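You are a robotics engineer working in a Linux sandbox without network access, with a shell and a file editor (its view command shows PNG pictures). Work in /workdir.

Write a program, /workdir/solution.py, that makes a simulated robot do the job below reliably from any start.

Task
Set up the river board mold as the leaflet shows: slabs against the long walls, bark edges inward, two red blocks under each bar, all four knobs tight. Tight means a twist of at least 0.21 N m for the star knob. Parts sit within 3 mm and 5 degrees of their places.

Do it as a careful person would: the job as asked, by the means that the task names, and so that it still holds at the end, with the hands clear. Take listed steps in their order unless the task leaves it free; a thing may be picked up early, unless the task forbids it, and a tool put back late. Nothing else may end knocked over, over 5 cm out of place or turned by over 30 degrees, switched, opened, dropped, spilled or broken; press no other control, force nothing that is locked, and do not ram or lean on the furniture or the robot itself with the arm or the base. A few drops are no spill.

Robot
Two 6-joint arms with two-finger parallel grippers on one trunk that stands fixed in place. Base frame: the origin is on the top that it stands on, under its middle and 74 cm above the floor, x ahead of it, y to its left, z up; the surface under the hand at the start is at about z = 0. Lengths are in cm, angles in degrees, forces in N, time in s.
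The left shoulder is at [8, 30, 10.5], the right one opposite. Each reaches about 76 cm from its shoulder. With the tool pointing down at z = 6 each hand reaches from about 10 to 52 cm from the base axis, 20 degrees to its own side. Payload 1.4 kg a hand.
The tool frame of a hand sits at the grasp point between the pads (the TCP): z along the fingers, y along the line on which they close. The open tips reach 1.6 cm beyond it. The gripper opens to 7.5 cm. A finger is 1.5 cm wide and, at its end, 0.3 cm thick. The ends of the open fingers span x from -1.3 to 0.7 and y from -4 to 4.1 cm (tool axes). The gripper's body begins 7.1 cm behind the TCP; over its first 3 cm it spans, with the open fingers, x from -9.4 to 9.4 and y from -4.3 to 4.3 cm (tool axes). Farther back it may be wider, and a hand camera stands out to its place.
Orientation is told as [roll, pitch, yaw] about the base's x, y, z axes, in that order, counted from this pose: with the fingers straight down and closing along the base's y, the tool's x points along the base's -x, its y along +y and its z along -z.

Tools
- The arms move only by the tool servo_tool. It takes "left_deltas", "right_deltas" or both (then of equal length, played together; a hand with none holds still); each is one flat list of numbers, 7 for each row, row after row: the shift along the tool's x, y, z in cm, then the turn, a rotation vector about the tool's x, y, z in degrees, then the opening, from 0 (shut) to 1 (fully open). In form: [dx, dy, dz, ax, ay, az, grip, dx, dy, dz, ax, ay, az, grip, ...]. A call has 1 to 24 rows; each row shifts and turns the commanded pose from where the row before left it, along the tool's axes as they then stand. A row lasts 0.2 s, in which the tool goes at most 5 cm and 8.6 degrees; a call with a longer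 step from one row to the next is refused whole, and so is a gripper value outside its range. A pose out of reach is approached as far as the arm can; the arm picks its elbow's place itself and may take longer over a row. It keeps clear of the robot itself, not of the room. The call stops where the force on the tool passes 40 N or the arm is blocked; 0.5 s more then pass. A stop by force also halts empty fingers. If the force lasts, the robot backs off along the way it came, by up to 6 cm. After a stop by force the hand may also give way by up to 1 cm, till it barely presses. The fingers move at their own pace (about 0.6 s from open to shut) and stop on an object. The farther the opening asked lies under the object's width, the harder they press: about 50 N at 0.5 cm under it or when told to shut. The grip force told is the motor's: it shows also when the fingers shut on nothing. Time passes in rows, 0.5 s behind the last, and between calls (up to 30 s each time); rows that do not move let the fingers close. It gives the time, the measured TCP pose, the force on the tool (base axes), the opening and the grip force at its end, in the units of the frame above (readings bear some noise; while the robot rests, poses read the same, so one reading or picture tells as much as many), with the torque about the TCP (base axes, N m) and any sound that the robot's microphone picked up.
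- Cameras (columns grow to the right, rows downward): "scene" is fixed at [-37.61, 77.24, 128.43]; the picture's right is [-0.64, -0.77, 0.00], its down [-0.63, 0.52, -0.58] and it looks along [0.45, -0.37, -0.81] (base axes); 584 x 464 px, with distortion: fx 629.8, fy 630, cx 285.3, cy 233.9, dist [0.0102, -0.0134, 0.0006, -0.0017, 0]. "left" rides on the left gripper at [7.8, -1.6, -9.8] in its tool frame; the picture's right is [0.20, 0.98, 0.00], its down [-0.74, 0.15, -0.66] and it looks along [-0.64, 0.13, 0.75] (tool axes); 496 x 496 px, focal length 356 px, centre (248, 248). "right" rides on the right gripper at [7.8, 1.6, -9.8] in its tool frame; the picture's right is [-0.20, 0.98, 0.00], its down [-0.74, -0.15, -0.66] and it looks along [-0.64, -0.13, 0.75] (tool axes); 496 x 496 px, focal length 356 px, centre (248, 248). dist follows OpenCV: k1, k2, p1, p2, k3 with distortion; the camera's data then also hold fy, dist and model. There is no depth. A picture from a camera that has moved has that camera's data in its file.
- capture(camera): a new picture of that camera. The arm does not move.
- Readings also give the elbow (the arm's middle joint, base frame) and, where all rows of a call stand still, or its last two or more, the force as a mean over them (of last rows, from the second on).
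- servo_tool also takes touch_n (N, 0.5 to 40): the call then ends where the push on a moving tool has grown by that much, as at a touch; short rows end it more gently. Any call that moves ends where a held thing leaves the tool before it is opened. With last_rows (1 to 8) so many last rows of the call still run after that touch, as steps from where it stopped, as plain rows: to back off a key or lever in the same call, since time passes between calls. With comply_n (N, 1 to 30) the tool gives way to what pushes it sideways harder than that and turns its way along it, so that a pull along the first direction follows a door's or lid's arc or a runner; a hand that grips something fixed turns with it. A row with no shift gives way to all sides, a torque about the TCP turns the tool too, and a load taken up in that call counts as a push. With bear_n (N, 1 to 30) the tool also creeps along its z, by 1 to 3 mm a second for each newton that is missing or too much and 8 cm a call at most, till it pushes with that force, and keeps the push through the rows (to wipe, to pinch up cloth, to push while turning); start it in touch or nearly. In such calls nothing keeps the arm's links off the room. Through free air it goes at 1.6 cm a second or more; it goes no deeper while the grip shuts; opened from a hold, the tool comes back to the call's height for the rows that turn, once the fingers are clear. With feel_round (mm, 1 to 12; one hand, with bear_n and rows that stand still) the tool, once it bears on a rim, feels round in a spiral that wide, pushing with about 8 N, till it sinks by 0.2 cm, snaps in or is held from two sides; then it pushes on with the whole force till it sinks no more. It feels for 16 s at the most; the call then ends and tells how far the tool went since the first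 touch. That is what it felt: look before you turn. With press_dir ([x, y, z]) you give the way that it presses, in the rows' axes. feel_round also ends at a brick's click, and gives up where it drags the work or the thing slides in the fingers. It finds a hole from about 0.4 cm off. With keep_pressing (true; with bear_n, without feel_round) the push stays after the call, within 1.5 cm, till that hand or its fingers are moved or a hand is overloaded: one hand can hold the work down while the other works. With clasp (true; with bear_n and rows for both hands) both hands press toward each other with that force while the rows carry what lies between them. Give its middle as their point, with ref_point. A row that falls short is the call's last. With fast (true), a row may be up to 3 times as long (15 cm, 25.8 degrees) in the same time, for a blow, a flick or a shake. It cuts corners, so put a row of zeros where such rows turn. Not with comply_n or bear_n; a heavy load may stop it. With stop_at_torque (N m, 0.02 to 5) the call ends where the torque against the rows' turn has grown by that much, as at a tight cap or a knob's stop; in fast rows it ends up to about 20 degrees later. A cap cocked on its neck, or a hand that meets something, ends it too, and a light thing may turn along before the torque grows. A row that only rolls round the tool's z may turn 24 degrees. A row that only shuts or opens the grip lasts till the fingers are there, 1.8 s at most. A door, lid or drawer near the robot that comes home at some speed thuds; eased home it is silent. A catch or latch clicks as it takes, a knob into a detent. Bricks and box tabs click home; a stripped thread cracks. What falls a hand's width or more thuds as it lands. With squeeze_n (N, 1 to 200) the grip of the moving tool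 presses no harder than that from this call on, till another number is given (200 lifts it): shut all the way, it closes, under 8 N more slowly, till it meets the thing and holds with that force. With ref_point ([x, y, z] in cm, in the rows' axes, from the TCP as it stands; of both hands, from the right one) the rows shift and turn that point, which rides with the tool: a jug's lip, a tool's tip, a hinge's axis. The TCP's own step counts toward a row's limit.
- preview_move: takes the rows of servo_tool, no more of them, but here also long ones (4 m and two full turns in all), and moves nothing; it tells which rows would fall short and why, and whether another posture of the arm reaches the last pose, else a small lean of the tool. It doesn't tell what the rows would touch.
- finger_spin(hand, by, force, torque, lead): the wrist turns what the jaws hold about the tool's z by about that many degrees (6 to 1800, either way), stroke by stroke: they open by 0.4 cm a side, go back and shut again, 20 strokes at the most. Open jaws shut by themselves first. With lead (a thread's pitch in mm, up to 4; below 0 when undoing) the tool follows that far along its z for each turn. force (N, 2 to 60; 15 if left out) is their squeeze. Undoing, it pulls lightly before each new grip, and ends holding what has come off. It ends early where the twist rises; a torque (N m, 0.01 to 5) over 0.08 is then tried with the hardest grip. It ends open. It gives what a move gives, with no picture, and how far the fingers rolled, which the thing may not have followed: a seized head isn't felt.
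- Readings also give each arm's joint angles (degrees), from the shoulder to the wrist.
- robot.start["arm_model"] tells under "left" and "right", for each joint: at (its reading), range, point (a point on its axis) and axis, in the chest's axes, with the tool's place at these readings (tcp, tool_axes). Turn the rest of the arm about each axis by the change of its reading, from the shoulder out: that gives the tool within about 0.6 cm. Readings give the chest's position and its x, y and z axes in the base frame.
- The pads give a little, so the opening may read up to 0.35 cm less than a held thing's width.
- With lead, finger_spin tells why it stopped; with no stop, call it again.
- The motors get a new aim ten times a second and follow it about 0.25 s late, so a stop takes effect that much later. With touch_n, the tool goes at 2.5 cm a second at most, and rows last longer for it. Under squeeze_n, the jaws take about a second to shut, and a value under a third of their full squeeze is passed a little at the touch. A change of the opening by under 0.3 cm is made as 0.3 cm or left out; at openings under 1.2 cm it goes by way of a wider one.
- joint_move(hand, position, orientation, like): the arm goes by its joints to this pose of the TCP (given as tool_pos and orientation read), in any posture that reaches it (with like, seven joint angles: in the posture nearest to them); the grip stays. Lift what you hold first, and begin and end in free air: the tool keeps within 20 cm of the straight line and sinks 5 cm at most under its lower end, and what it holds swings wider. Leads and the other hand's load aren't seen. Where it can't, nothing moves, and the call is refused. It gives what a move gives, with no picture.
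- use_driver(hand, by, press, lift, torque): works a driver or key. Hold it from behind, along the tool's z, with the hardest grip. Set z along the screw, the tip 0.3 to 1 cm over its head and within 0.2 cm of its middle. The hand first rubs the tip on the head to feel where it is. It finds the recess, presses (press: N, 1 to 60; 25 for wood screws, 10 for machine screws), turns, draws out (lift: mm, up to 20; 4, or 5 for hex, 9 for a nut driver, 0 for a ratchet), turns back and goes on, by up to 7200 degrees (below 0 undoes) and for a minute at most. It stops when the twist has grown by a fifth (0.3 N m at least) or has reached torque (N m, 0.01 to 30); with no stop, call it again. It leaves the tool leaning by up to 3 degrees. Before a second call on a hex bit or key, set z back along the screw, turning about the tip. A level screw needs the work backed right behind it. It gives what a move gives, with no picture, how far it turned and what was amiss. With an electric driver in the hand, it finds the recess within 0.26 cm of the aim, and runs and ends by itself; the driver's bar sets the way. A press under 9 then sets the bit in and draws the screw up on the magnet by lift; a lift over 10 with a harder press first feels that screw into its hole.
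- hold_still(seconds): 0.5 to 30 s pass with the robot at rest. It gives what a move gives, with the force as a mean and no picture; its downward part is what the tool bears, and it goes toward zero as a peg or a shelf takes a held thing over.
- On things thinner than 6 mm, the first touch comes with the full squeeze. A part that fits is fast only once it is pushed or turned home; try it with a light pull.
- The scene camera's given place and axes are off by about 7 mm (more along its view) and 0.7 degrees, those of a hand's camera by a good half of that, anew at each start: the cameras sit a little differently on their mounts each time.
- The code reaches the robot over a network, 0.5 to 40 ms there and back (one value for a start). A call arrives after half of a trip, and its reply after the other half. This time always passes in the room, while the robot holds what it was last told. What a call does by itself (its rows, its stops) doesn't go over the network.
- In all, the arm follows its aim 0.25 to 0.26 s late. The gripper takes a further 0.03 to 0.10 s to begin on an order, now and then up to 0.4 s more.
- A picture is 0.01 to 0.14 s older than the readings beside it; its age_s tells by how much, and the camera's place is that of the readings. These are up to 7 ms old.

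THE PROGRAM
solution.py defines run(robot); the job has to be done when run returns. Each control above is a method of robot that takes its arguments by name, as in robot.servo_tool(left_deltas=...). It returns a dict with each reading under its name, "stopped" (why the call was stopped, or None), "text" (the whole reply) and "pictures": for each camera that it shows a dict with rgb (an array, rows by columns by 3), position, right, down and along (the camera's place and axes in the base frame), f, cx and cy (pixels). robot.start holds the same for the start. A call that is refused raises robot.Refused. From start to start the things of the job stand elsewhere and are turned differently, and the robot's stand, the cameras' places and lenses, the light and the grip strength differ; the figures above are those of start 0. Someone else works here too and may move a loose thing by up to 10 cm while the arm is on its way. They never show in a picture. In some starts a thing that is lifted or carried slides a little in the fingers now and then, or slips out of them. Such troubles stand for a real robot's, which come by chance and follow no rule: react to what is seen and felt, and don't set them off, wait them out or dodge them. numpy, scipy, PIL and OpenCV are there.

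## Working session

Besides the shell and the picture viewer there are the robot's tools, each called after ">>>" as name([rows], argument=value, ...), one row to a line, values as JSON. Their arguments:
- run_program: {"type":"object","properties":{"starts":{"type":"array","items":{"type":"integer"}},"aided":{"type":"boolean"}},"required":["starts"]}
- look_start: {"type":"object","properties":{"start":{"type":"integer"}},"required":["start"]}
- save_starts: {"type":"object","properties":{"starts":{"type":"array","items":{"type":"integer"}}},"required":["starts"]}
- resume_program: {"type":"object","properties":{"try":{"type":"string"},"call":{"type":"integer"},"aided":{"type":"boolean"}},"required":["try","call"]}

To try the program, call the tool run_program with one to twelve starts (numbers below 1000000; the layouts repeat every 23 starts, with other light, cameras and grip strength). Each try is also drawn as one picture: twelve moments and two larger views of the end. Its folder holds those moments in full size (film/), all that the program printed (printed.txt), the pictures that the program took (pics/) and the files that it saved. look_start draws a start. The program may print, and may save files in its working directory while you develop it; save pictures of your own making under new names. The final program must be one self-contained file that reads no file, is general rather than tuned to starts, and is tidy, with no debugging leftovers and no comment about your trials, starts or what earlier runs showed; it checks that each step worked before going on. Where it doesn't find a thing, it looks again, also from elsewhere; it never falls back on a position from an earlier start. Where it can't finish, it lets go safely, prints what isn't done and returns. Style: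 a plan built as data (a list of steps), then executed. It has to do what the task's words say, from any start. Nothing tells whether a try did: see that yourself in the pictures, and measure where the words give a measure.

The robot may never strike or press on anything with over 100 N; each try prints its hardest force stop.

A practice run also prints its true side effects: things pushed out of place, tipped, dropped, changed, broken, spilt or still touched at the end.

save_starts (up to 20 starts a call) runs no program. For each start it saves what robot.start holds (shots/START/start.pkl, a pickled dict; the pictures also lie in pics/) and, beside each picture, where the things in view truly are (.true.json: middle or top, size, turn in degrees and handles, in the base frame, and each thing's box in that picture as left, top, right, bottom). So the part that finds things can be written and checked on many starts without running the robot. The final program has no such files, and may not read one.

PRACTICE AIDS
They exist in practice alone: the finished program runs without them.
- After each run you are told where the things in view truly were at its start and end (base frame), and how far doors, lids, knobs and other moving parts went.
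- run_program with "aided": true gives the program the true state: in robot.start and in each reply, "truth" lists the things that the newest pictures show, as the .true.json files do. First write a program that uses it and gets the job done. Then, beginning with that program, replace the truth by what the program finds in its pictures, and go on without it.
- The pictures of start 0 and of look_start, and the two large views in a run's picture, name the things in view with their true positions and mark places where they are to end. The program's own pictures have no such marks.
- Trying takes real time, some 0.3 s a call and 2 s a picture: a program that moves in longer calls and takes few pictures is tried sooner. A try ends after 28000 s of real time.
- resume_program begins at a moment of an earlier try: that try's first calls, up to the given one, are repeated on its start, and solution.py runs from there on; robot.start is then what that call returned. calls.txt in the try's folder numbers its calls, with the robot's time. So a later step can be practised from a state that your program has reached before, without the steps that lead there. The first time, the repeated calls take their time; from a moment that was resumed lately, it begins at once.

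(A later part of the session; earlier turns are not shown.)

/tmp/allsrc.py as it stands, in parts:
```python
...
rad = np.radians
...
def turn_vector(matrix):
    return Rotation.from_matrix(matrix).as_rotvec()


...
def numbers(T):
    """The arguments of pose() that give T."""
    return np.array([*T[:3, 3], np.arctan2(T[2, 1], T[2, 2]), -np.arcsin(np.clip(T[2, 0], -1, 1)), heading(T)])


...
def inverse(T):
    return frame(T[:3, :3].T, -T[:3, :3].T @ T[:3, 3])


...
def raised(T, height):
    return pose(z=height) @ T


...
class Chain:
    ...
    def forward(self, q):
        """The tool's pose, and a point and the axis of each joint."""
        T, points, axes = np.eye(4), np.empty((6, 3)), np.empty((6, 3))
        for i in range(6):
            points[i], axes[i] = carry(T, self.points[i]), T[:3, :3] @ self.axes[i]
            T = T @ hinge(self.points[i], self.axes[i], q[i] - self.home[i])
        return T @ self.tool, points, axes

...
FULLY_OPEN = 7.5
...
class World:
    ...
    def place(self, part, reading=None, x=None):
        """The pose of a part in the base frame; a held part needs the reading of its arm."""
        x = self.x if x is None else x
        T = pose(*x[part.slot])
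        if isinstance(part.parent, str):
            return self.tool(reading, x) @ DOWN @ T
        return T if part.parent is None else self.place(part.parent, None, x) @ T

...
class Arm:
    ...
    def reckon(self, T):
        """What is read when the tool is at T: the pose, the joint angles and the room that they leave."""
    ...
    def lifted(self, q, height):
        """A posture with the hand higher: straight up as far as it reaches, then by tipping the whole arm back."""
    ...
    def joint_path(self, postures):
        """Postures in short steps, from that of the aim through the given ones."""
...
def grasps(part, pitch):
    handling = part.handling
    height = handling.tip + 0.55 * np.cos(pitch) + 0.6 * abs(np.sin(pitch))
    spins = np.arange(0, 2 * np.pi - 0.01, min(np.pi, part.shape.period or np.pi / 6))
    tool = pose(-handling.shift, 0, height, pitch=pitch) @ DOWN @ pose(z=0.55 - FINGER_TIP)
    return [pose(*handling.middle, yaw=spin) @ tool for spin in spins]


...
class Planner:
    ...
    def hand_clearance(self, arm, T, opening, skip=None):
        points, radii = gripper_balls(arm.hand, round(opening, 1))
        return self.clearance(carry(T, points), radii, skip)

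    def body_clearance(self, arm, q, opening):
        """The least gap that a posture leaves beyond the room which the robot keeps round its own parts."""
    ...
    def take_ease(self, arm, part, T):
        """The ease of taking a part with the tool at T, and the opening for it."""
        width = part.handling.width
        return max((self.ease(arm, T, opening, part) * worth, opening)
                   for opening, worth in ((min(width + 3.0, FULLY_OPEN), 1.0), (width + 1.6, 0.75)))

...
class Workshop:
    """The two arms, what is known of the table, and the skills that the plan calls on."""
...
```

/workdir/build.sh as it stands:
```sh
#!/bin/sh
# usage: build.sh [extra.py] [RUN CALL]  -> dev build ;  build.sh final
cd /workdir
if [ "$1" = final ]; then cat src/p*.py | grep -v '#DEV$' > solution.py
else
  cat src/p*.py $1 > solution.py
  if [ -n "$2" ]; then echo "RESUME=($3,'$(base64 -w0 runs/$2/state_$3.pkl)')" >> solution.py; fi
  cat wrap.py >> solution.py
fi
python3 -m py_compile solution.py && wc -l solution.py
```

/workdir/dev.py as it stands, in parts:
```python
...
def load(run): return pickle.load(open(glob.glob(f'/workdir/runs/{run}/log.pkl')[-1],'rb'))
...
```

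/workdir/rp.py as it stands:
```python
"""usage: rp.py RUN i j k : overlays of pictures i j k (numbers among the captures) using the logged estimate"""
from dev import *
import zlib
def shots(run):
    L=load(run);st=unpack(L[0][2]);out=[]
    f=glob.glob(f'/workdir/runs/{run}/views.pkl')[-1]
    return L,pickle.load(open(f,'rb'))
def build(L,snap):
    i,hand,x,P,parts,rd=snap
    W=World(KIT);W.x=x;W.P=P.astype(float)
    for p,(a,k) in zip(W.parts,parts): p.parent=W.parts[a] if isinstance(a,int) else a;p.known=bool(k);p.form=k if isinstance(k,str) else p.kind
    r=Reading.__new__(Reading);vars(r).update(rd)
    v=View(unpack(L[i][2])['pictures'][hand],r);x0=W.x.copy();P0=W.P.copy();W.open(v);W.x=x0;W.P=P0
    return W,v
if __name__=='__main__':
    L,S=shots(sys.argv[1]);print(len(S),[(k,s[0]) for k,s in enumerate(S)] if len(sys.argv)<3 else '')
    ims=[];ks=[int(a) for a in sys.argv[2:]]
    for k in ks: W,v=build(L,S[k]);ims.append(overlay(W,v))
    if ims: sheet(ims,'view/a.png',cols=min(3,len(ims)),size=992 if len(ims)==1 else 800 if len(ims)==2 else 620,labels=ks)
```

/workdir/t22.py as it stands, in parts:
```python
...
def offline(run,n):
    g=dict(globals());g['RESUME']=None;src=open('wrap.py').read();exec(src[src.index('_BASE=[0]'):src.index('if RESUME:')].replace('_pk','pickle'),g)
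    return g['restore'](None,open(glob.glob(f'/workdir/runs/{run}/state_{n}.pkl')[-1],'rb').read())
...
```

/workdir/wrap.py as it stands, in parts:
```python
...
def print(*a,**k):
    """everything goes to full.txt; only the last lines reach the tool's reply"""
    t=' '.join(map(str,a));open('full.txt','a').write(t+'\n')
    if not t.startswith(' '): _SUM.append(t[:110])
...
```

```bash
cd /workdir; awk '/checkpoint 364/{f=1} /checkpoint 468/{f=0} f' runs/047_start105/full.txt | cut -c1-260 | head -150; sed -n '365,410p;572,592p' runs/047_start105/calls.txt | cut -c1-260
```

```text
 == checkpoint 364  t=519
    [pic 77]
   follow block 0.0 0.5
    [pic 78]
    choose block 1.0
    choose block 1.0
    choose fallen block 0.45
 pick block right [  2.94 -17.56   0.01] moved 7.16 0.6
   excess 7.7
    [pic 79]
   follow block 0.94 0.5
 pick block right [  2.98 -17.63   0.02] moved 0.08 0.7
   settle [ 0.59  3.26 28.51] [-0.05 -0.11 -0.46]
   settle [ 0.29  2.56 28.31] [-0.8   0.03  0.05]
   settle [ 0.62  4.37 54.24] [-0.96 -0.09 -0.45]
   settle [ 0.62  2.47 52.84] [-1.68 -0.09 -0.24]
MISSED block 5.41
   excess 13.2
  way 28
   excess 7.4
    [pic 80]
   follow block 0.99 0.5
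 pick block right [  2.98 -17.53   0.  ] moved 0.11 1.1
   settle [-4.94  4.87 28.85] [5.57 4.92 0.8 ]
   settle [-4.74  3.97 29.75] [5.64 5.5  0.48]
   settle [-8.72  7.39 31.72] [6.15 5.99 0.85]
   settle [-7.82  7.19 33.82] [6.61 6.42 0.51]
MISSED block 4.0
   excess 8.9
  way 28
   excess 6.5
    [pic 81]
   follow block 0.89 0.5
 pick block right [  2.94 -17.62  -0.  ] moved 0.10 0.1
   settle [ 1.66  7.15 16.7 ] [ 6.19 -0.44 -0.12]
   settle [ 0.46  7.75 18.4 ] [ 7.2  -0.48  0.09]
   settle [-0.37 12.18 28.85] [ 8.78 -0.21  0.23]
   settle [-0.17 11.68 30.45] [ 9.31 -0.41 -0.04]
MISSED block 4.0
   excess 9.1
Trouble with the block: the right arm was stopped: stopped in row 4 (right hand): the arm was blocked (arm near the robot's body); the commanded pose is now the measured one
 == checkpoint 407 trouble t=647
 == checkpoint 409  t=650
    [pic 82]
   follow block 0.97 0.5
 pick block left [ 19.6  -16.02   0.  ] moved 0.02 0.1
   settle [ 3.75 -0.07  2.94] [-0.22 -0.27  0.08]
   settle [ 0.75 -0.27 -0.26] [-0.06  0.05 -0.03]
   settle [ 0.65 -1.19  0.29] [-0.33 -0.08 -0.05]
    [pic 83]
   follow block 1.0 0.075
   held [  0.12   0.02  -2.07   1.37  -3.53 150.05] 2.14
    [pic 84]
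   follow block 0.97 0.075
   held [  0.12   0.02  -2.07   1.37  -3.53 150.05] 2.14
   follow base 0.88 0.03
   follow base 0.87 0.4
   settle [ 1.8  -0.39  2.05] [ 0.13 -0.32 -0.04]
   settle [0.2  0.11 0.35] [-0.21 -0.03 -0.03]
    [pic 85]
   follow block 0.93 0.075
   held [  0.12   0.02  -2.07   1.37  -3.55 150.05] 2.14
   follow base 0.89 0.03
  align [0.16 0.11 0.5 ] [0.16 0.11 0.5 ]
   settle [ 1.38 -0.34  1.01] [-0.06 -0.16 -0.06]
   settle [ 0.38 -0.04  0.41] [-0.01  0.04  0.05]
    [pic 86]
   follow block 0.77 0.075
   follow block 0.96 0.3
   held [  0.12   0.02  -2.07   1.37  -3.56 150.05] 2.16
   follow base 0.87 0.03
   follow base 0.88 0.4
  align [-0.24  0.41  0.58] [0.24 0.41 0.58]
  laid [-0.24  0.41  1.58] ('true', array([0.31, 0.6 , 1.2 ]))
    [pic 87]
   follow base 0.9 0.03
   follow block 0.93 0.35
 INSPECT block [0.33 0.37 0.1 ] [0.33 0.37 0.1 ] ('true', array([0.31, 0.6 , 0.2 ]))
 == checkpoint 436  t=700
   excess 2.2
    [pic 88]
   follow block 0.97 0.5
 pick block left [ 28.67 -13.56   0.01] moved 0.02 0.3
   settle [-0.88 -1.28 -0.51] [ 0.04 -0.   -0.33]
   settle [-0.24  0.39 -1.49] [-0.11  0.12  0.05]
   excess 2.0
    [pic 89]
   follow block 1.0 0.075
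   held [  0.38   0.03  -1.77   0.65  -1.73 -29.99] 2.23
    [pic 90]
   follow block 0.85 0.075
   follow block 1.0 0.3
   held [  0.23  -0.01  -1.5   -1.74   2.4  -29.89] 2.23
   follow base 0.82 0.03
   follow base 0.82 0.4
   settle [-0.09  0.54  0.3 ] [0.41 0.02 0.41]
   settle [ 0.11  0.14 -0.1 ] [-0.27  0.19  0.01]
    [pic 91]
   follow block 0.7 0.075
   follow block 0.93 0.3
   held [  0.23  -0.01  -1.5   -1.74   2.4  -29.89] 2.23
   follow base 0.83 0.03
   follow base 0.82 0.4
  align [-0.73 -0.48  0.11] [0.73 0.48 0.11]
   settle [0.21 0.39 1.73] [-0.01  0.04  0.02]
   settle [0.11 0.19 1.73] [ 0.19 -0.01  0.02]
   settle [0.21 0.09 1.63] [0.09 0.01 0.02]
   settle [0.21 0.29 1.53] [ 0.06 -0.08  0.03]
   settle [0.21 0.39 1.53] [ 0.06 -0.08  0.03]
    [pic 92]
   follow block 0.88 0.075
   follow block 0.89 0.3
   held [  0.22  -0.01  -1.5   -1.74   2.4  -29.89] 2.23
   follow base 0.84 0.03
   follow base 0.84 0.4
  align [-1.1  -0.74  1.53] [1.1  0.74 1.53]
   settle [ 0.11 -0.01  1.63] [ 0.27 -0.14 -0.18]
   settle [0.11 0.99 1.43] [ 0.27 -0.14  0.12]
   settle [ 0.21 -0.11  1.73] [ 0.27 -0.14 -0.18]
   settle [0.11 1.19 1.33] [ 0.07 -0.09  0.22]
   settle [0.51 0.09 1.33] [ 0.17 -0.12 -0.08]
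    [pic 93]
   follow block 0.61 0.075
   follow block 0.86 0.3
   follow block 0.77 0.8999999999999999
   held [  0.22  -0.01  -1.49  -1.75   2.4  -29.89] 2.23
   follow base 0.83 0.03
   follow base 0.83 0.4
  align [-0.71  0.21  1.44] [0.71 0.21 1.44]
  laid [-0.71  0.21  2.44] ('true', array([0.43, 1.51, 0.2 ]))
    [pic 94]
   follow base 0.82 0.03
   follow base 0.82 0.4
   follow block 0.96 0.35
 INSPECT block [ 1.86 -1.63  0.13] [1.86 1.63 0.13] ('true', array([ 1.8 , -1.35,  0.2 ]))
Trouble with the block: the block is off its place
 == checkpoint 466 trouble t=734
   excess 1.2
365 526.7 s servo_tool
366 529.3 s servo_tool
367 534.9 s servo_tool
368 536.5 s servo_tool
369 536.5 s capture
370 542.1 s servo_tool
371 543.6 s servo_tool
372 549.0 s servo_tool
373 549.1 s capture
374 556.6 s servo_tool
375 562.1 s servo_tool
376 565.1 s servo_tool
377 565.1 s capture
378 566.2 s servo_tool
379 568.3 s servo_tool
380 570.7 s servo_tool
381 574.1 s servo_tool
382 574.9 s servo_tool
383 575.8 s servo_tool
384 584.4 s servo_tool
385 589.8 s servo_tool
386 595.1 s servo_tool
387 600.5 s servo_tool
388 601.2 s servo_tool
389 601.3 s capture
390 602.3 s servo_tool
391 604.5 s servo_tool
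392 607.6 s servo_tool
393 610.0 s servo_tool
394 610.7 s servo_tool
395 611.5 s servo_tool
396 620.0 s servo_tool
397 625.4 s servo_tool
398 630.7 s servo_tool
399 635.3 s servo_tool
400 635.3 s capture
401 636.4 s servo_tool
402 637.9 s servo_tool
403 640.3 s servo_tool
404 642.4 s servo_tool
405 643.2 s servo_tool
406 644.1 s servo_tool
407 647.4 s servo_tool
408 648.2 s servo_tool
409 649.5 s servo_tool
410 656.3 s servo_tool
572 852.9 s capture
573 860.4 s servo_tool
574 862.5 s servo_tool
575 868.6 s servo_tool
576 871.6 s servo_tool
577 871.6 s capture
578 872.6 s servo_tool
579 874.8 s servo_tool
580 877.2 s servo_tool
581 880.5 s servo_tool
582 881.3 s servo_tool
583 882.2 s servo_tool
584 885.3 s servo_tool
585 885.4 s capture
586 886.4 s servo_tool
587 888.6 s servo_tool
588 890.9 s servo_tool
589 894.3 s servo_tool
590 895.0 s servo_tool
591 896.0 s servo_tool
592 896.8 s servo_tool
```

```bash
cd /workdir; cat t22.py | head -40; cat t32.py | head -60; ls runs/047_start105/film; cat dev.py | head -60; cat wrap.py
```

```text
from dev import *
import zlib
def offline(run,n):
    g=dict(globals());g['RESUME']=None;src=open('wrap.py').read();exec(src[src.index('_BASE=[0]'):src.index('if RESUME:')].replace('_pk','pickle'),g)
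    return g['restore'](None,open(glob.glob(f'/workdir/runs/{run}/state_{n}.pkl')[-1],'rb').read())
if __name__=='__main__':
    S=offline('015_start3',237);W=S.world;P=S.planner;part=W.parts[4];print(part.kind,numbers(W.place(part)),numbers(W.place(W.base)))
    print(len(P.takes(part)))
    for seat in PLAN[2].seats:
        for g in grasps(part,0):
            T=W.place(W.base)@seat@g;_,q,room=S.left.reckon(T)
            print(P.seat_ease(part,g,seat)[0],np.degrees(q),P.hand_clearance(S.left,T,3.67+.6,part))
"""offline routing of all parts after the survey"""
from t22 import *
def first_state(run): return min(int(f.split('_')[-1][:-4]) for f in glob.glob(f'/workdir/runs/{run}/state_*.pkl'))
def sim(run):
    S=offline(run,first_state(run));W=S.world;P=S.planner;out=[];t=time.time()
    if int(run[:3])<34: [a.narrow_limits() for a in S.arms.values()]
    for step in [s for s in PLAN if 'once more' not in s.name]:
        parts=[p for p in W.parts if p.kind in step.kinds];todo=list(parts);free=list(range(len(step.seats)));fails=0
        while todo and fails<len(todo):
            todo.sort(key=S.remoteness);part=todo[fails]
            if not part.known: out.append('?'+part.kind);todo.remove(part);continue
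            try:
                s=''
                for _ in range(4):
                    take,i,stop=P.route(part,[step.seats[k] for k in free]);s+=take.arm.hand[0]
                    if i is None: W.put(part,None,stop,0)
                    else:
                        seat=step.seats[free.pop(i)]
                        if 'slab' in part.kind: seat=seat@pose(y=SLAB_GAP)
                        if part.kind=='knob': s+='%d'%round(np.degrees(P.stroke(part,seat)[1])/60)
                        W.put(part,W.base,seat,0);break
                else: raise Trouble('loop')
                out.append(s);todo.remove(part);fails=0
            except Trouble as e: out.append('!%s%s'%(part.kind,numbers(W.place(part))[[0,1,5]]));fails+=1
        out.append('|')
    print(run,' '.join(out),'%.0fs'%(time.time()-t),flush=True)
if __name__=='__main__':
    for r in sys.argv[1:]: sim(r)
00_0s.png
01_39s.png
02_75s.png
03_126s.png
04_181s.png
05_258s.png
06_362s.png
07_497s.png
08_700s.png
09_825s.png
10_969s.png
11_1108s.png
import sys,pickle,glob,time,json
import numpy as np
np.set_printoptions(precision=2,suppress=True,linewidth=220)
_src=''.join(open(f).read() for f in sorted(glob.glob('/workdir/src/p*.py')))
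open('/tmp/allsrc.py','w').write(_src)
exec(compile(_src,'/tmp/allsrc.py','exec'))
from sheet import sheet
def overlay(W,view,parts=None,s=2):
    im=cv2.resize(view.rgb,None,fx=s,fy=s,interpolation=cv2.INTER_CUBIC)
    m=cv2.resize(view.clear,None,fx=s,fy=s)==0; im[m]=(im[m]*0.8+[0,0,40]).astype('uint8')
    parts=parts if parts is not None else W.in_view(view)
    if parts:
        S=W.sight(view,parts)
        if len(S.pixels):
            st,off=view.edges(S,4)
            ok=((st>0.25)&(np.abs(off)<1.3)).any(1)
            for p,o in zip(S.pixels,ok): cv2.circle(im,tuple(int(v*16) for v in (p+0.5)*s-0.5),12*s//2+4,(0,255,0) if o else (255,0,255),-1,cv2.LINE_AA,4)
    return im
def truth_pose(t):
    n=t['name'];x,y,z=t['centre'];a=rad(t['yaw'])
    k={'mold base':'base','long white wall':'long wall','yellow end wall':'end wall','clamp bar':'bar','dark walnut slab':'walnut slab','pale maple slab':'maple slab','red block':'block','star knob':'knob'}.get(n)
    if k in('end wall','bar'): a+=np.pi/2
    if k=='knob': a+=np.pi/6
    return k,pose(x,y,t['foot_top_z'][0],0,0,a)

def unpack(r):
    if isinstance(r,dict) and r.get('pictures'): r=dict(r,pictures={k:dict(p,rgb=cv2.imdecode(p['rgb'],1)) for k,p in r['pictures'].items()})
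    return r
def load(run): return pickle.load(open(glob.glob(f'/workdir/runs/{run}/log.pkl')[-1],'rb'))
class EndOfLog(BaseException): pass
class Replay:
    class Refused(Exception): pass
    def __init__(s,run,strict=True): s.log=load(run);s.start=unpack(s.log[0][2]);s.i=0;s.strict=strict
    def __getattr__(s,name):
        def f(**k):
            s.i+=1
            if s.i>=len(s.log) or s.log[s.i][0]!=name: raise EndOfLog(f'{s.i} {name}')
            r=s.log[s.i][2]
            if isinstance(r,str): raise s.Refused(r)
            return unpack(r)
        return f
def views_of(run):
    L=load(run);st=unpack(L[0][2]);K={h:Chain(st,h) for h in('left','right')};last=st;V=[]
    for n,k,r in L[1:]:
        if n=='capture':
            h=k['camera'];V.append(View(unpack(r)['pictures'][h],Reading(last,h,K[h]) if h in K else None))
        elif isinstance(r,dict) and 'left_tool_pos' in r: last=r
    return st,V
def truths(s):
    T={}
    for f in glob.glob(f'/workdir/shots/{s%23}/pics/*.true.json'):
        for t in json.load(open(f))['things']: T[(t['name'],tuple(t['centre']))]=t
    return [a for a in map(truth_pose,T.values()) if a[0]]
def checkpoint(*a): pass
def TRU(*a): return ''
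def FINAL(*a): pass


# ======== DEV WRAPPER
import pickle as _pk, time as _tm, traceback as _tb
def _pack(r):
    r=dict(r);r.pop('truth',None) if False else None
    if r.get('pictures'): r['pictures']={k:dict(p,rgb=cv2.imencode('.png',p['rgb'])[1]) for k,p in r['pictures'].items()}
    return r
class _Log:
    def __init__(s,robot): s.robot=robot;s.start=robot.start;s.Refused=robot.Refused;s.log=[('start',{},_pack(robot.start))];s.t=0
    def __getattr__(s,name):
        def f(**k):
            t=_tm.time()
            try: r=getattr(s.robot,name)(**k)
            except s.Refused as e: s.log.append((name,k,str(e)));raise
            s.t+=_tm.time()-t;s.log.append((name,k,_pack(r)));return r
        return f
_run=run
def run(robot):
    L=_Log(robot);t=_tm.time()
    try: _run(L)
    except SystemExit: pass
    except Exception: print(_tb.format_exc()[-500:])
    _flush();_pk.dump(_VIEWS,open('views.pkl','wb'));_pk.dump(L.log,open('log.pkl','wb'))
    print('calls',len(L.log),'pics',sum(l[0]=='capture' for l in L.log),'real %.0f robot %.0f'%(_tm.time()-t,L.t))
    _print(' | '.join(_SUM if len(_SUM)<13 else _SUM[:8]+['...%d'%len(_SUM)]+_SUM[-4:]))
_SUM=[];_lines=[];_print=print
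def print(*a,**k):
    """everything goes to full.txt; only the last lines reach the tool's reply"""
    t=' '.join(map(str,a));open('full.txt','a').write(t+'\n')
    if not t.startswith(' '): _SUM.append(t[:110])
# ---- checkpoints for resume_program
RESUME=globals().get('RESUME')
def checkpoint(shop,tag=''):
    W=shop.world;n=len(shop.robot.log)-1+_BASE[0]
    ix=lambda p: W.parts.index(p) if isinstance(p,Part) else p
    S=dict(x=W.x,P=W.P,parts=[(ix(p.parent),p.known,p.seat,{k:v for k,v in vars(p).items() if k not in('parent','known','seat','shape','slot','kind')}) for p in W.parts],room={k:v for k,v in vars(shop.room).items() if k!='grid'},
           arms={h:dict(aim=a.aim,opening=a.opening,held=ix(a.held),grasp=a.grasp,chain=vars(a.chain),reading=vars(a.reading)) for h,a in shop.arms.items()})
    import zlib;open('state_%d.pkl'%n,'wb').write(zlib.compress(_pk.dumps(S)))
    print(' == checkpoint',n,tag,'t=%.0f'%next(l[2]['time_s'] for l in shop.robot.log[::-1] if isinstance(l[2],dict) and 'time_s' in l[2]))
_BASE=[0]
def restore(robot,blob):
    import zlib;S=_pk.loads(zlib.decompress(blob))
    shop=Workshop.__new__(Workshop);shop.robot=robot;W=shop.world=World(KIT);shop.room=Room();vars(shop.room).update(S['room'])
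    W.x,W.P=S['x'],S['P'];px=lambda i: W.parts[i] if isinstance(i,int) else i
    for p,(a,k,s,e) in zip(W.parts,S['parts']): p.parent,p.known,p.seat=px(a),k,s;vars(p).update(e)
    shop.arms={}
    for h,d in S['arms'].items():
        a=shop.arms[h]=Arm.__new__(Arm);a.robot,a.hand,a.world=robot,h,W
        a.chain=Chain.__new__(Chain);vars(a.chain).update(d['chain']);a.reading=Reading.__new__(Reading);vars(a.reading).update(d['reading'])
        a.grasp=d.get('grasp');a.aim,a.opening,a.held=d['aim'],d['opening'],px(d['held'])
    shop.left=shop.arms['left'];shop.planner=Planner(W,shop.room,shop.arms)
    return shop
if RESUME:
    import base64;_BASE[0]=RESUME[0];_W=Workshop
    def _new(robot):
        global Workshop
        Workshop=_W;s=restore(robot,base64.b64decode(RESUME[1]));s.survey=lambda:None;return s
    Workshop=_new
# ---- the estimate after each picture, for rp.py
_VIEWS=[];_PEND=[]
def _flush():
    while _PEND:
        i,arm,v=_PEND.pop();W=arm.world
        _VIEWS.append((i,arm.hand,W.x.copy(),W.P.astype('float32'),[(W.parts.index(p.parent) if isinstance(p.parent,Part) else p.parent,p.known and p.form) for p in W.parts],vars(v.reading)))
_pic,_play=Arm.picture,Arm.play
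def _picture(self):
    _flush();v=_pic(self);_PEND.append((len(self.robot.log)-1,self,v));print('    [pic %d]'%len(_VIEWS));return v
def _playing(self,*a,**k): _flush();return _play(self,*a,**k)
Arm.picture,Arm.play=_picture,_playing
# ---- truth, in aided runs
_NAMES={'mold base':'base','long white wall':'long wall','yellow end wall':'end wall','clamp bar':'bar','dark walnut slab':'walnut slab','pale maple slab':'maple slab','red block':'block','star knob':'knob'}
def _things(r):
    T=r.get('truth') if isinstance(r,dict) else None
    return (T['things'] if isinstance(T,dict) else T) or []
def TRU(shop,part,goal):
    T=_things(shop.robot.log[-1][2]);b=[t for l in shop.robot.log[::-1][:60] for t in _things(l[2]) if t['name']=='mold base']
    c=[t for t in T if _NAMES.get(t['name'])==part.kind]
    if not b or not c: return ''
    B=pose(*b[0]['centre'][:2],0,yaw=rad(b[0]['yaw']))
    B=min((B,B@pose(yaw=np.pi)),key=lambda A:apart(A,shop.world.place(shop.world.base))[1])
    return 'true',min((10*(carry(inverse(B@goal),t['centre'])-[0,0,part.shape.height/2]) for t in c),key=np.linalg.norm)
def FINAL(shop): pass
```

View /workdir/runs/047_start105/film.png

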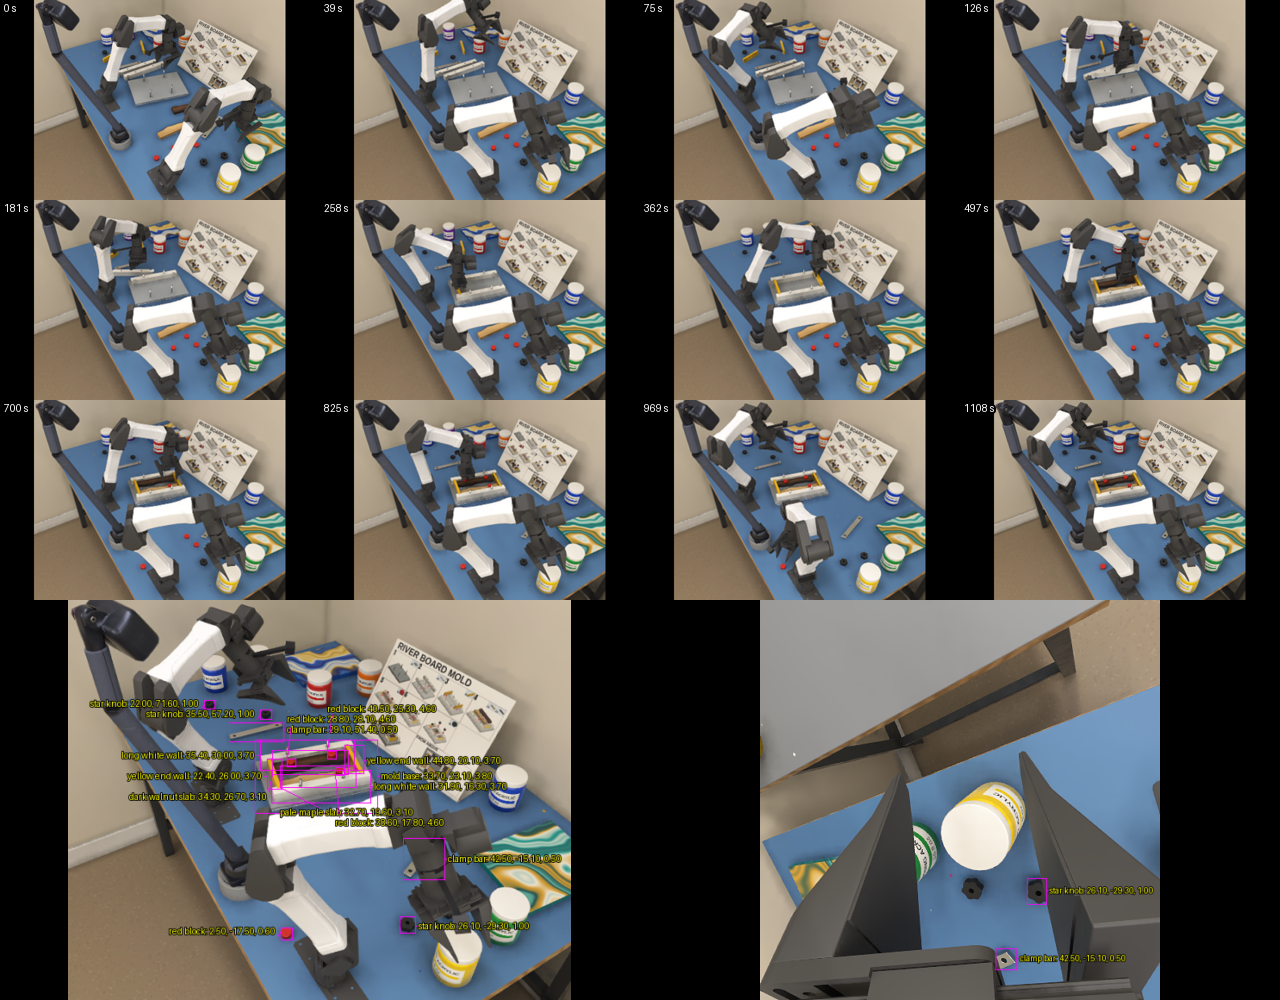

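```bash
cd /workdir; cat > t90.py <<'E'
from t22 import *
S=offline('047_start105',572);W=S.world;P=S.planner
part=[p for p in W.parts if p.kind=='block' and p.parent is None][0]
now=W.place(part);print(numbers(now), part.handling)
for arm in S.arms.values():
  for pitch in rad([0,10,20,30,40,-10,-20,-30,-40]):
    for g in grasps(part,pitch):
        T=now@g;_,q,room=arm.reckon(T)
        if room<rad(1): continue
        print(arm.hand,'%3.0f'%np.degrees(pitch),np.degrees(q).round(0),'room %.0f'%np.degrees(room),'own %.1f'%P.body_clearance(arm,q,5.3),'gap %.1f'%P.hand_clearance(arm,raised(T,.5),5.3,part),'ease %.2f'%P.take_ease(arm,part,T)[0])
L=load('047_start105')
for i in list(range(374,384))+list(range(388,396))+list(range(400,408)):
    n,k,r=L[i]
    if n=='servo_tool': print(i,r['right_tool_pos'],r['right_orientation'],r['right_joint angles'],r['right_ft_force'],r['stopped'], r['text'][:0])
print(L[380][2]['text'])
E
python3 t90.py; grep -n "pitches\|HANDLING" src/p2*.py; sed -n '/^Handling/,/^}/p' src/p2*.py
```

```text
[  2.95 -17.63   0.03   0.    -0.     0.  ] Handling(width=2.4, tip=0.42, middle=(0, 0), shift=0, ledges=(0.0,), pitches=(0, -12, -22, -30, -36, 15, 28))
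left   0 [88. 50. 56. 75. 88. 87.] room 13 own -5.9 gap 0.0 ease 0.00
left   0 [  98.   44.   65.   71.   89. -112.] room 6 own -6.4 gap 0.6 ease 0.00
left   0 [ 99.  51.  53.  76.  89. -82.] room 12 own -6.6 gap 0.2 ease 0.00
left   0 [ 98.  60.  37.  84.  88. -53.] room 4 own -8.2 gap 0.0 ease 0.00
left   0 [89. 58. 41. 82. 88. 58.] room 6 own -6.4 gap -1.0 ease 0.00
left  10 [85. 51. 56. 75. 78. 84.] room 13 own -5.4 gap 0.0 ease 0.00
left  10 [ 85.  39.  77.  60.  79. 115.] room 2 own -6.9 gap 0.0 ease 0.00
left  10 [ 102.   41.   73.   63.   98. -109.] room 9 own -7.7 gap 0.9 ease 0.00
left  10 [102.  54.  50.  79.  98. -78.] room 9 own -7.6 gap 0.2 ease 0.00
left  20 [81. 53. 55. 76. 69. 80.] room 12 own -4.7 gap -0.1 ease 0.00
left  20 [ 82.  37.  85.  51.  70. 113.] room 5 own -6.4 gap 0.0 ease 0.00
left  20 [ 105.   39.   79.   56.  108. -106.] room 12 own -5.9 gap 0.6 ease 0.00
left  20 [105.  58.  45.  83. 108. -74.] room 5 own -6.1 gap 0.2 ease 0.00
left  30 [78. 57. 53. 78. 59. 76.] room 10 own -4.6 gap -0.5 ease 0.00
left  30 [ 79.  36.  91.  43.  60. 111.] room 6 own -5.1 gap 0.0 ease 0.00
left  30 [ 108.   39.   84.   50.  118. -104.] room 14 own -4.2 gap 0.6 ease 0.00
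left  40 [76. 62. 49. 82. 50. 71.] room 6 own -4.1 gap -0.5 ease 0.00
left  40 [ 76.  36.  96.  34.  50. 111.] room 7 own -3.4 gap 0.0 ease 0.00
left  40 [ 111.   40.   88.   45.  128. -102.] room 16 own -3.7 gap -0.7 ease 0.00
left -10 [92. 50. 54. 77. 98. 91.] room 11 own -6.0 gap 0.0 ease 0.00
left -10 [  95.   50.   55.   81.   79. -116.] room 2 own -6.2 gap 0.6 ease 0.00
left -10 [ 95.  49.  55.  75.  79. -86.] room 13 own -6.0 gap 0.0 ease 0.00
left -10 [ 95.  49.  55.  70.  80. -55.] room 18 own -8.3 gap 0.0 ease 0.00
left -10 [ 94.  49.  55.  67.  84. -26.] room 21 own -9.1 gap -0.9 ease 0.00
left -10 [93. 50. 55. 66. 89.  3.] room 22 own -8.7 gap -0.5 ease 0.00
left -10 [93. 50. 55. 68. 94. 32.] room 20 own -9.3 gap -0.6 ease 0.00
left -10 [92. 50. 54. 72. 97. 61.] room 16 own -6.4 gap -0.7 ease 0.00
left -20 [ 96.  51.  52.  80. 108.  95.] room 8 own -6.0 gap 0.0 ease 0.00
left -20 [ 91.  49.  55.  76.  69. -89.] room 12 own -6.0 gap 0.0 ease 0.00
left -20 [ 91.  43.  67.  60.  72. -57.] room 28 own -8.1 gap 0.0 ease 0.00
left -20 [ 92.  39.  74.  49.  79. -26.] room 39 own -7.3 gap 0.0 ease 0.00
left -20 [94. 38. 76. 47. 90.  3.] room 41 own -7.0 gap -1.2 ease 0.00
left -20 [ 95.  39.  73.  51. 100.  33.] room 37 own -8.5 gap 1.2 ease 0.00
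left -20 [ 95.  44.  64.  63. 107.  64.] room 25 own -6.4 gap 0.1 ease 0.00
left -30 [ 99.  54.  47.  84. 118. 100.] room 4 own -6.9 gap 0.0 ease 0.00
left -30 [ 87.  50.  55.  77.  59. -94.] room 11 own -6.0 gap 0.0 ease 0.00
left -30 [ 88.  38.  77.  50.  62. -59.] room 38 own -7.1 gap 0.0 ease 0.00
left -30 [ 90.  31.  89.  33.  74. -26.] room 55 own -5.5 gap 0.5 ease 0.00
left -30 [94. 29. 93. 29. 90.  3.] room 59 own -5.1 gap -2.3 ease 0.00
left -30 [ 97.  32.  87.  36. 106.  33.] room 52 own -7.1 gap 1.5 ease 0.00
left -30 [ 99.  40.  73.  56. 116.  66.] room 32 own -6.8 gap 0.6 ease 0.00
left -40 [ 84.  53.  53.  80.  49. -99.] room 8 own -6.0 gap 0.0 ease 0.00
left -40 [ 85.  34.  86.  41.  53. -59.] room 47 own -5.6 gap 0.0 ease 0.00
left -40 [ 88.  25. 103.  17.  69. -25.] room 67 own -3.6 gap 0.5 ease 0.00
left -40 [ 94.  23. 107.  11.  91.   3.] room 68 own -4.2 gap -3.1 ease 0.00
left -40 [100.  27.  99.  21. 113.  32.] room 65 own -7.1 gap -0.8 ease 0.00
left -40 [103.  38.  79.  49. 126.  68.] room 39 own -7.3 gap 0.3 ease 0.00
right   0 [ 83. -32. 151.  62.  89.  88.] room 24 own -0.1 gap 0.0 ease 0.00
right   0 [ 87. -26. 148.  58.  89.  62.] room 27 own 0.7 gap 0.0 ease 0.00
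right   0 [ 93. -22. 146.  56.  89.  38.] room 29 own 1.5 gap 0.2 ease 1.20
right   0 [100. -19. 144.  55.  89.  15.] room 31 own -0.5 gap -0.9 ease 0.00
right   0 [108. -19. 144.  55.  90.  -7.] room 31 own -4.0 gap -2.7 ease 0.00
right   0 [115. -22. 146.  56.  90. -30.] room 29 own -0.9 gap 0.5 ease 0.10
right   0 [121. -27. 148.  58.  90. -54.] room 27 own 0.1 gap 0.2 ease 0.00
right   0 [124. -33. 151.  62.  90. -81.] room 24 own -0.2 gap 0.0 ease 0.00
right  10 [ 70. -28. 152.  61.  80.  75.] room 23 own 0.2 gap 0.0 ease 0.00
right  10 [ 78. -17. 146.  59.  82.  52.] room 29 own 1.2 gap 0.0 ease 1.05
right  10 [ 88. -11. 141.  59.  85.  32.] room 29 own 2.6 gap 0.6 ease 1.40
right  10 [ 99.  -8. 138.  60.  88.  13.] room 28 own 0.6 gap 0.6 ease 1.37
right  10 [110.  -8. 138.  60.  91.  -5.] room 28 own -2.1 gap -0.8 ease 0.00
right  10 [121. -11. 141.  59.  95. -24.] room 29 own -0.7 gap 0.9 ease 0.10
right  10 [130. -18. 146.  59.  97. -44.] room 29 own 0.7 gap 0.2 ease 1.05
right  10 [138. -29. 152.  61.  99. -67.] room 23 own -0.1 gap -0.3 ease 0.00
right  10 [139. -44. 157.  65. 100. -96.] room 15 own -2.6 gap -1.4 ease 0.00
right  10 [ 68. -42. 157.  65.  79. 103.] room 15 own -2.8 gap -1.0 ease 0.00
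right  20 [ 60. -19. 151.  60.  72.  63.] room 24 own 0.6 gap -0.1 ease 0.00
right  20 [ 71.  -7. 142.  61.  76.  44.] room 27 own 1.9 gap 0.0 ease 1.00
right  20 [ 84.   0. 136.  63.  81.  28.] room 25 own 2.7 gap 0.6 ease 1.33
right  20 [ 98.   3. 132.  65.  87.  12.] room 23 own -2.2 gap -2.5 ease 0.00
right  20 [111.   3. 132.  64.  93.  -4.] room 24 own -0.6 gap -0.9 ease 0.00
right  20 [124.  -1. 136.  63.  98. -19.] room 25 own -0.1 gap 0.6 ease 0.10
right  20 [137.  -9. 143.  61. 103. -36.] room 27 own 1.5 gap 0.2 ease 1.05
right  20 [149. -21. 151.  60. 108. -55.] room 24 own 0.0 gap -0.5 ease 0.00
right  20 [157. -41. 160.  64. 110. -77.] room 15 own -1.8 gap -1.3 ease 0.00
right  20 [ 51. -38. 159.  64.  70.  85.] room 16 own -1.9 gap -1.0 ease 0.00
right  30 [ 52.  -9. 150.  60.  66.  52.] room 25 own 0.9 gap -0.5 ease 0.00
right  30 [ 67.   3. 139.  63.  72.  38.] room 25 own 2.6 gap 0.0 ease 1.00
right  30 [ 82.  11. 131.  67.  79.  24.] room 21 own 2.3 gap 0.5 ease 1.33
right  30 [ 97.  14. 126.  70.  86.  11.] room 18 own -5.1 gap -5.2 ease 0.00
right  30 [112.  14. 126.  70.  94.  -2.] room 18 own -2.1 gap -2.2 ease 0.00
right  30 [127.  10. 131.  67. 101. -15.] room 21 own 0.5 gap 0.6 ease 1.31
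right  30 [142.   2. 139.  63. 108. -29.] room 25 own 1.7 gap 0.2 ease 1.05
right  30 [157. -11. 150.  60. 114. -44.] room 16 own 0.2 gap -0.5 ease 0.00
right  30 [ 21. -60. 168.  79.  60.  84.] room 7 own -4.9 gap -5.1 ease 0.00
right  30 [ 37. -28. 161.  62.  62.  68.] room 14 own -0.9 gap -1.0 ease 0.00
right  40 [ 46.   4. 148.  60.  62.  43.] room 27 own 1.2 gap -0.5 ease 0.00
right  40 [ 64.  14. 135.  67.  69.  31.] room 21 own 3.5 gap 0.0 ease 1.00
right  40 [ 80.  21. 126.  72.  77.  20.] room 16 own 2.9 gap 0.5 ease 1.33
right  40 [ 97.  24. 121.  75.  85.   9.] room 13 own -5.5 gap -5.6 ease 0.00
right  40 [113.  24. 121.  75.  94.  -1.] room 13 own -1.9 gap -2.3 ease 0.00
right  40 [129.  20. 126.  72. 103. -12.] room 16 own 1.0 gap -0.7 ease 0.00
right  40 [146.  12. 136.  66. 111. -23.] room 22 own 1.3 gap -0.7 ease 0.00
right  40 [163.   1. 148.  60. 118. -34.] room 10 own 0.6 gap -0.5 ease 0.00
right  40 [ -7. -36. 172.  73.  60.  50.] room 3 own -5.4 gap -5.2 ease 0.00
right  40 [ 27. -13. 161.  58.  57.  54.] room 14 own -0.1 gap -1.0 ease 0.00
right -10 [ 98. -32. 150.  64.  99. 103.] room 15 own -0.2 gap 0.0 ease 0.00
right -10 [ 98. -32. 150.  59.  99.  73.] room 25 own 0.4 gap 0.0 ease 0.00
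right -10 [100. -32. 150.  55.  96.  45.] room 25 own 0.3 gap 0.5 ease 0.00
right -10 [102. -32. 150.  53.  92.  17.] room 25 own -1.2 gap -1.9 ease 0.00
right -10 [105. -32. 150.  53.  87. -10.] room 25 own -6.1 gap -4.2 ease 0.00
right -10 [108. -32. 150.  55.  83. -37.] room 25 own -0.8 gap 0.6 ease 0.00
right -10 [109. -32. 150.  60.  80. -66.] room 25 own -0.3 gap 0.0 ease 0.00
right -10 [110. -32. 150.  65.  80. -96.] room 15 own -0.2 gap 0.0 ease 0.00
right -20 [112. -35. 151.  61. 109.  87.] room 24 own 0.2 gap 0.0 ease 0.00
right -20 [110. -42. 153.  55. 105.  54.] room 22 own -0.7 gap 0.5 ease 0.00
right -20 [106. -46. 155.  52.  95.  20.] room 20 own -1.0 gap -2.4 ease 0.00
right -20 [101. -45. 155.  52.  83. -13.] room 20 own -4.5 gap -5.1 ease 0.00
right -20 [ 97. -41. 153.  56.  74. -46.] room 22 own -0.9 gap 0.5 ease 0.00
right -20 [ 95. -34. 150.  62.  70. -80.] room 25 own -0.4 gap 0.0 ease 0.00
right -30 [127. -32. 151.  65. 119. 103.] room 15 own 0.1 gap 0.0 ease 0.00
right -30 [125. -47. 156.  58. 117.  67.] room 19 own -1.2 gap 0.3 ease 0.00
right -30 [112. -60. 160.  53. 100.  25.] room 15 own -1.5 gap -2.4 ease 0.00
right -30 [ 93. -60. 160.  53.  76. -18.] room 15 own -5.6 gap -5.1 ease 0.00
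right -30 [ 82. -46. 156.  58.  62. -60.] room 19 own -1.3 gap 0.2 ease 0.00
right -30 [ 81. -30. 150.  66.  60. -96.] room 15 own -0.3 gap 0.0 ease 0.00
right -40 [143. -47. 158.  62. 129.  86.] room 17 own -1.0 gap -0.3 ease 0.00
right -40 [125. -75. 164.  57. 111.  34.] room 11 own -1.2 gap -2.3 ease 0.00
right -40 [ 79. -73. 164.  57.  65. -28.] room 11 own -3.5 gap -4.7 ease 0.00
right -40 [ 65. -43. 158.  63.  50. -79.] room 17 own -1.3 gap -0.2 ease 0.00
374 [19.3, -49.31, 26.91] [-19.8, 24.9, 65.0] [-30.1, -28.0, 0.0, 102.8, 81.7, 111.4, -104.0] [-0.1, 0.5, -1.2] None 
375 [13.92, -19.32, 15.62] [-5.3, -6.4, 60.5] [60.2, -26.2, 0.0, 116.8, 83.0, 95.3, -0.4] [0.6, -2.2, 0.9] None 
376 [2.73, -17.51, 7.9] [0.3, 0.4, 55.7] [92.3, -24.4, 0.0, 134.2, 70.3, 89.6, 36.6] [0.5, -0.1, 1.1] None 
378 [2.6, -17.54, 7.8] [0.3, 0.4, 55.8] [92.9, -24.4, 0.0, 134.4, 70.1, 89.6, 37.1] [1.2, -0.1, 2.0] None 
379 [2.57, -17.61, 7.78] [0.0, 1.1, 56.3] [92.8, -23.7, 0.0, 134.2, 70.4, 89.4, 36.5] [-0.6, 0.3, 1.0] None 
380 [2.6, -17.42, 7.81] [-0.2, 1.3, 55.8] [92.6, -23.0, 0.0, 133.8, 70.4, 89.3, 36.8] [-0.4, 0.6, 0.8] None 
381 [2.6, -17.61, 7.67] [-0.6, 1.9, 56.0] [92.7, -22.6, 0.0, 134.0, 70.5, 89.3, 36.7] [-0.5, 2.5, 1.6] None 
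382 [2.6, -17.65, 7.64] [-0.6, 2.0, 56.1] [92.7, -22.7, 0.0, 134.1, 70.5, 89.3, 36.6] [0.9, 2.1, 0.9] None 
383 [2.67, -17.8, 9.63] [-0.9, 2.3, 56.1] [92.5, -23.0, 0.0, 129.8, 75.6, 89.3, 36.3] [0.1, -0.9, -2.3] None 
388 [2.28, -17.62, 7.81] [-6.6, 9.5, 175.0] [134.6, -24.7, 0.0, 136.9, 70.7, 101.2, -40.7] [0.1, -0.8, 1.3] None 
390 [2.24, -17.7, 7.8] [-6.5, 9.5, 174.8] [134.7, -24.6, 0.0, 136.9, 70.7, 101.1, -40.3] [0.3, 0.4, 1.4] None 
391 [2.26, -17.79, 7.89] [-6.5, 8.9, 174.5] [134.4, -25.3, 0.0, 136.9, 70.9, 100.7, -40.4] [-0.8, -0.2, 0.9] None 
392 [1.86, -17.45, 5.63] [-7.0, 8.3, 174.8] [134.7, -23.6, 0.0, 141.1, 64.4, 100.7, -40.5] [0.4, -1.3, 0.1] None 
393 [1.95, -17.47, 5.84] [-7.4, 7.8, 174.4] [134.5, -24.6, 0.0, 141.1, 64.7, 100.7, -40.3] [-1.3, 0.0, 1.3] None 
394 [1.97, -17.49, 5.79] [-7.4, 7.8, 174.4] [134.4, -24.6, 0.0, 141.2, 64.6, 100.7, -40.3] [0.1, 0.6, 0.4] None 
395 [2.3, -17.77, 5.94] [-6.7, 8.7, 174.5] [134.3, -24.6, 0.0, 141.0, 65.9, 100.7, -40.4] [0.4, -1.9, -2.2] None 
401 [2.97, -16.85, 6.83] [4.0, 12.7, 26.2] [73.6, -21.3, 0.0, 138.1, 68.9, 78.0, 47.3] [0.8, 2.3, 1.3] None 
402 [2.85, -16.79, 7.0] [4.9, 12.2, 26.6] [73.8, -22.3, 0.0, 138.1, 68.8, 77.7, 47.3] [1.0, -0.4, 1.4] None 
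403 [2.77, -16.35, 5.46] [6.5, 11.8, 27.1] [73.8, -21.5, 0.0, 141.2, 63.6, 76.9, 47.0] [0.8, -0.6, 1.1] None 
404 [2.79, -16.4, 5.62] [6.9, 11.4, 26.9] [73.7, -22.4, 0.0, 141.3, 63.9, 77.0, 47.2] [0.3, -1.0, 0.5] None 
405 [2.83, -16.41, 5.58] [6.6, 11.6, 26.8] [73.7, -22.1, 0.0, 141.3, 63.9, 77.0, 47.2] [-0.2, 0.0, 0.6] None 
406 [2.72, -17.03, 7.41] [5.9, 12.3, 26.6] [73.3, -23.8, 0.0, 138.1, 69.9, 77.0, 46.9] [0.0, -0.2, -1.9] None 
407 [2.73, -16.84, 7.47] [4.2, 13.3, 31.1] [75.2, -19.8, 0.0, 135.9, 70.6, 77.7, 43.9] [0.2, 1.2, 0.8] stopped in row 4 (right hand): the arm was blocked (arm near the robot's body); the commanded pose is now the measured one 
time_s: 570.7
left_tool_pos: [29.66, 29.8, 27.63]
left_orientation: [-20.7, 25.7, 119.5]
left_ft_force: [0.1, 0.5, -0.3]
left_ft_torque: [-0.01, -0.04, -0.03]
left_grip_width: 7.5
left_grasp_force: 0.1
left_joint angles: [-25.1, -27.7, 0.0, 101.5, 81.7, 67.8, 104.1]
left_elbow: [-3.29, 25.6, 33.9]
right_tool_pos: [2.6, -17.42, 7.81]
right_orientation: [-0.2, 1.3, 55.8]
right_ft_force: [-0.4, 0.6, 0.8]
right_ft_torque: [-0.01, 0.01, 0.02]
right_grip_width: 5.41
right_grasp_force: 0.0
right_joint angles: [92.6, -23.0, 0.0, 133.8, 70.4, 89.3, 36.8]
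right_elbow: [6.39, -38.3, 34.81]
right hand out of reach, approached as far as the arm can: row 9 (row 9: the arm would meet the robot's body; short by 0.8 cm and 0.0 degrees)
right joints allow a turn about the tool's z of: [70.0, -50.0]
chest position: [-0.01, 0.0, 10.52]
chest axes: [[1.0, 0.0, 0.0], [0.0, 1.0, 0.0], [0.0, 0.0, 1.0]]
116:# The pitches are the angles in degrees by which the hand may lean along it.
117:Handling = namedtuple("Handling", "width tip middle shift ledges pitches",
119:HANDLING = {
129:    "end wall laid out": Handling(3.0, 0.3, shift=-4.8, pitches=(28, 20)),
130:    "end wall on end": Handling(1.2, 10.3, pitches=(-62, -70)),
Handling = namedtuple("Handling", "width tip middle shift ledges pitches",
                      defaults=((0, 0), 0, (0.0,), (0, -12, -22, -30, -36, 15, 28)))
HANDLING = {
    "long wall": Handling(2.6, 0.8, ledges=(STUD_TOP - PLATE_TOP, SHOULDER - PLATE_TOP)),
    "end wall": Handling(1.2, 0.8, shift=1.0, ledges=(WALL_TOP - PLATE_TOP,)),
    "walnut slab": Handling(3.33, 0.4, (1.3, 0.43), ledges=(WALL_TOP - PLATE_TOP,)),
    "maple slab": Handling(3.67, 0.4, (0.35, 0.27), ledges=(WALL_TOP - PLATE_TOP,)),
    "block": Handling(2.4, 0.42),
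    "bar": Handling(2.2, 0.27, shift=1.2, ledges=(STUD_TOP - WALL_TOP, SHOULDER - WALL_TOP)),
    "knob": Handling(3.0, 0.5, ledges=(STUD_TOP - BAR_TOP,)),
    "fallen long wall": Handling(3.0, 1.5),
    "fallen end wall": Handling(3.0, 0.3),
    "end wall laid out": Handling(3.0, 0.3, shift=-4.8, pitches=(28, 20)),
    "end wall on end": Handling(1.2, 10.3, pitches=(-62, -70)),
    "fallen block": Handling(2.4, 0.6),
    "fallen knob": Handling(3.0, 0.8),
    "leaning knob": Handling(3.1, 0.7),
}
```

```bash
cd /workdir; grep -l preview x*.py t*.py; cat > x14.py <<'E'


def rows_for(arm, postures):
    poses=[arm.aim]+[arm.chain.forward(q)[0] for q in postures];rows=[]
    for before, after in zip(poses, poses[1:]):
        step = inverse(before) @ after
        rows += [*step[:3, 3], *np.degrees(turn_vector(step[:3, :3])), 5.4 / FULLY_OPEN]
    return [float(v) for v in rows]

def run(robot):
    np.set_printoptions(precision=2,suppress=True,linewidth=200)
    S=Workshop(robot);W=S.world;P=S.planner;arm=S.arms['right']
    part=[p for p in W.parts if p.kind=='block' and p.parent is None][0]
    now=W.place(part);out=[]
    for pitch in rad([0,15,28,40,50,-12,-22]):
        for g in grasps(part,pitch):
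            T=now@g;_,q,room=arm.reckon(T)
            if room<rad(2): continue
            q0=arm.joint_path([])[0];hi=arm.lifted(q,14)
            post=[q0+(hi-q0)*s for s in (0.25,0.5,0.75,1)]+[arm.lifted(q,h) for h in (10,7,5,3,1.5,0)]
            t=__import__('time').time()
            r=robot.preview_move(right_deltas=rows_for(arm,post))
            print(' %3.0f'%np.degrees(pitch),np.degrees(q).round(0),'own %.1f gap %.1f'%(P.body_clearance(arm,q,5.3),P.hand_clearance(arm,raised(T,.5),5.3,part)),'%.1fs'%(__import__('time').time()-t),repr(r['text']))
    print(' ',r.keys())
E
./build.sh x14.py 047_start105 572
```

```text
1948 solution.py
```

>>> resume_program(try="047_start105", call=572)

```text
start 105: the program ran to its end; ended at 856 s after 63 calls; force stops 0; side effects: none; picture: runs/048_start105/film.png
truly, at the start (base frame, cm): mold base middle [33.7, 23.1, 3.8], turned -14.0 degrees; long white wall middle [35.0, 40.5, 1.5], turned 0.0 degrees; yellow end wall middle [23.3, 64.6, 1.5], turned 110.0 degrees; clamp bar middle [29.1, 51.4, 0.5], turned -97.0 degrees; long white wall middle [32.1, 45.3, 1.5], turned -2.0 degrees; yellow end wall middle [46.1, 63.7, 1.5], turned -19.0 degrees; clamp bar middle [42.5, -15.1, 0.5], turned 111.0 degrees; dark walnut slab middle [42.1, 2.0, 0.9], turned 169.0 degrees; pale maple slab middle [27.4, -6.7, 0.9], turned 179.0 degrees; red block middle [9.7, -16.6, 0.6], turned 141.0 degrees; red block middle [19.2, -15.9, 0.6], turned -129.0 degrees; red block middle [29.3, -19.8, 0.6], turned -146.0 degrees; star knob middle [22.0, 71.6, 1.0], turned 56.0 degrees; star knob middle [35.5, 57.2, 1.0], turned -172.0 degrees; star knob middle [26.1, -29.3, 1.0], turned -138.0 degrees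; star knob middle [36.0, -31.2, 1.0], turned 143.0 degrees
truly, at the end (base frame, cm): mold base middle [33.7, 23.1, 3.8], turned -14.0 degrees; long white wall middle [31.9, 16.3, 3.7], turned 165.0 degrees; yellow end wall middle [22.4, 26.0, 3.7], turned -14.0 degrees; clamp bar middle [29.1, 51.4, 0.5], turned -97.0 degrees; long white wall middle [35.4, 30.0, 3.7], turned -14.0 degrees; yellow end wall middle [44.8, 20.1, 3.7], turned 166.0 degrees; clamp bar middle [42.5, -15.1, 0.5], turned 111.0 degrees; dark walnut slab middle [34.3, 26.7, 3.1], turned -14.0 degrees; pale maple slab middle [32.7, 19.6, 3.1], turned 165.0 degrees; red block middle [2.5, -17.5, 0.6], turned 137.0 degrees; red block middle [38.6, 17.8, 4.6], turned 98.0 degrees; red block middle [28.8, 28.1, 4.6], turned -129.0 degrees; red block middle [40.5, 25.3, 4.6], turned 109.0 degrees; star knob middle [22.0, 71.6, 1.0], turned 56.0 degrees; star knob middle [35.5, 57.2, 1.0], turned -172.0 degrees; star knob middle [26.1, -29.3, 1.0], turned -138.0 degrees
calls 64 pics 0 real 26 robot 25
```

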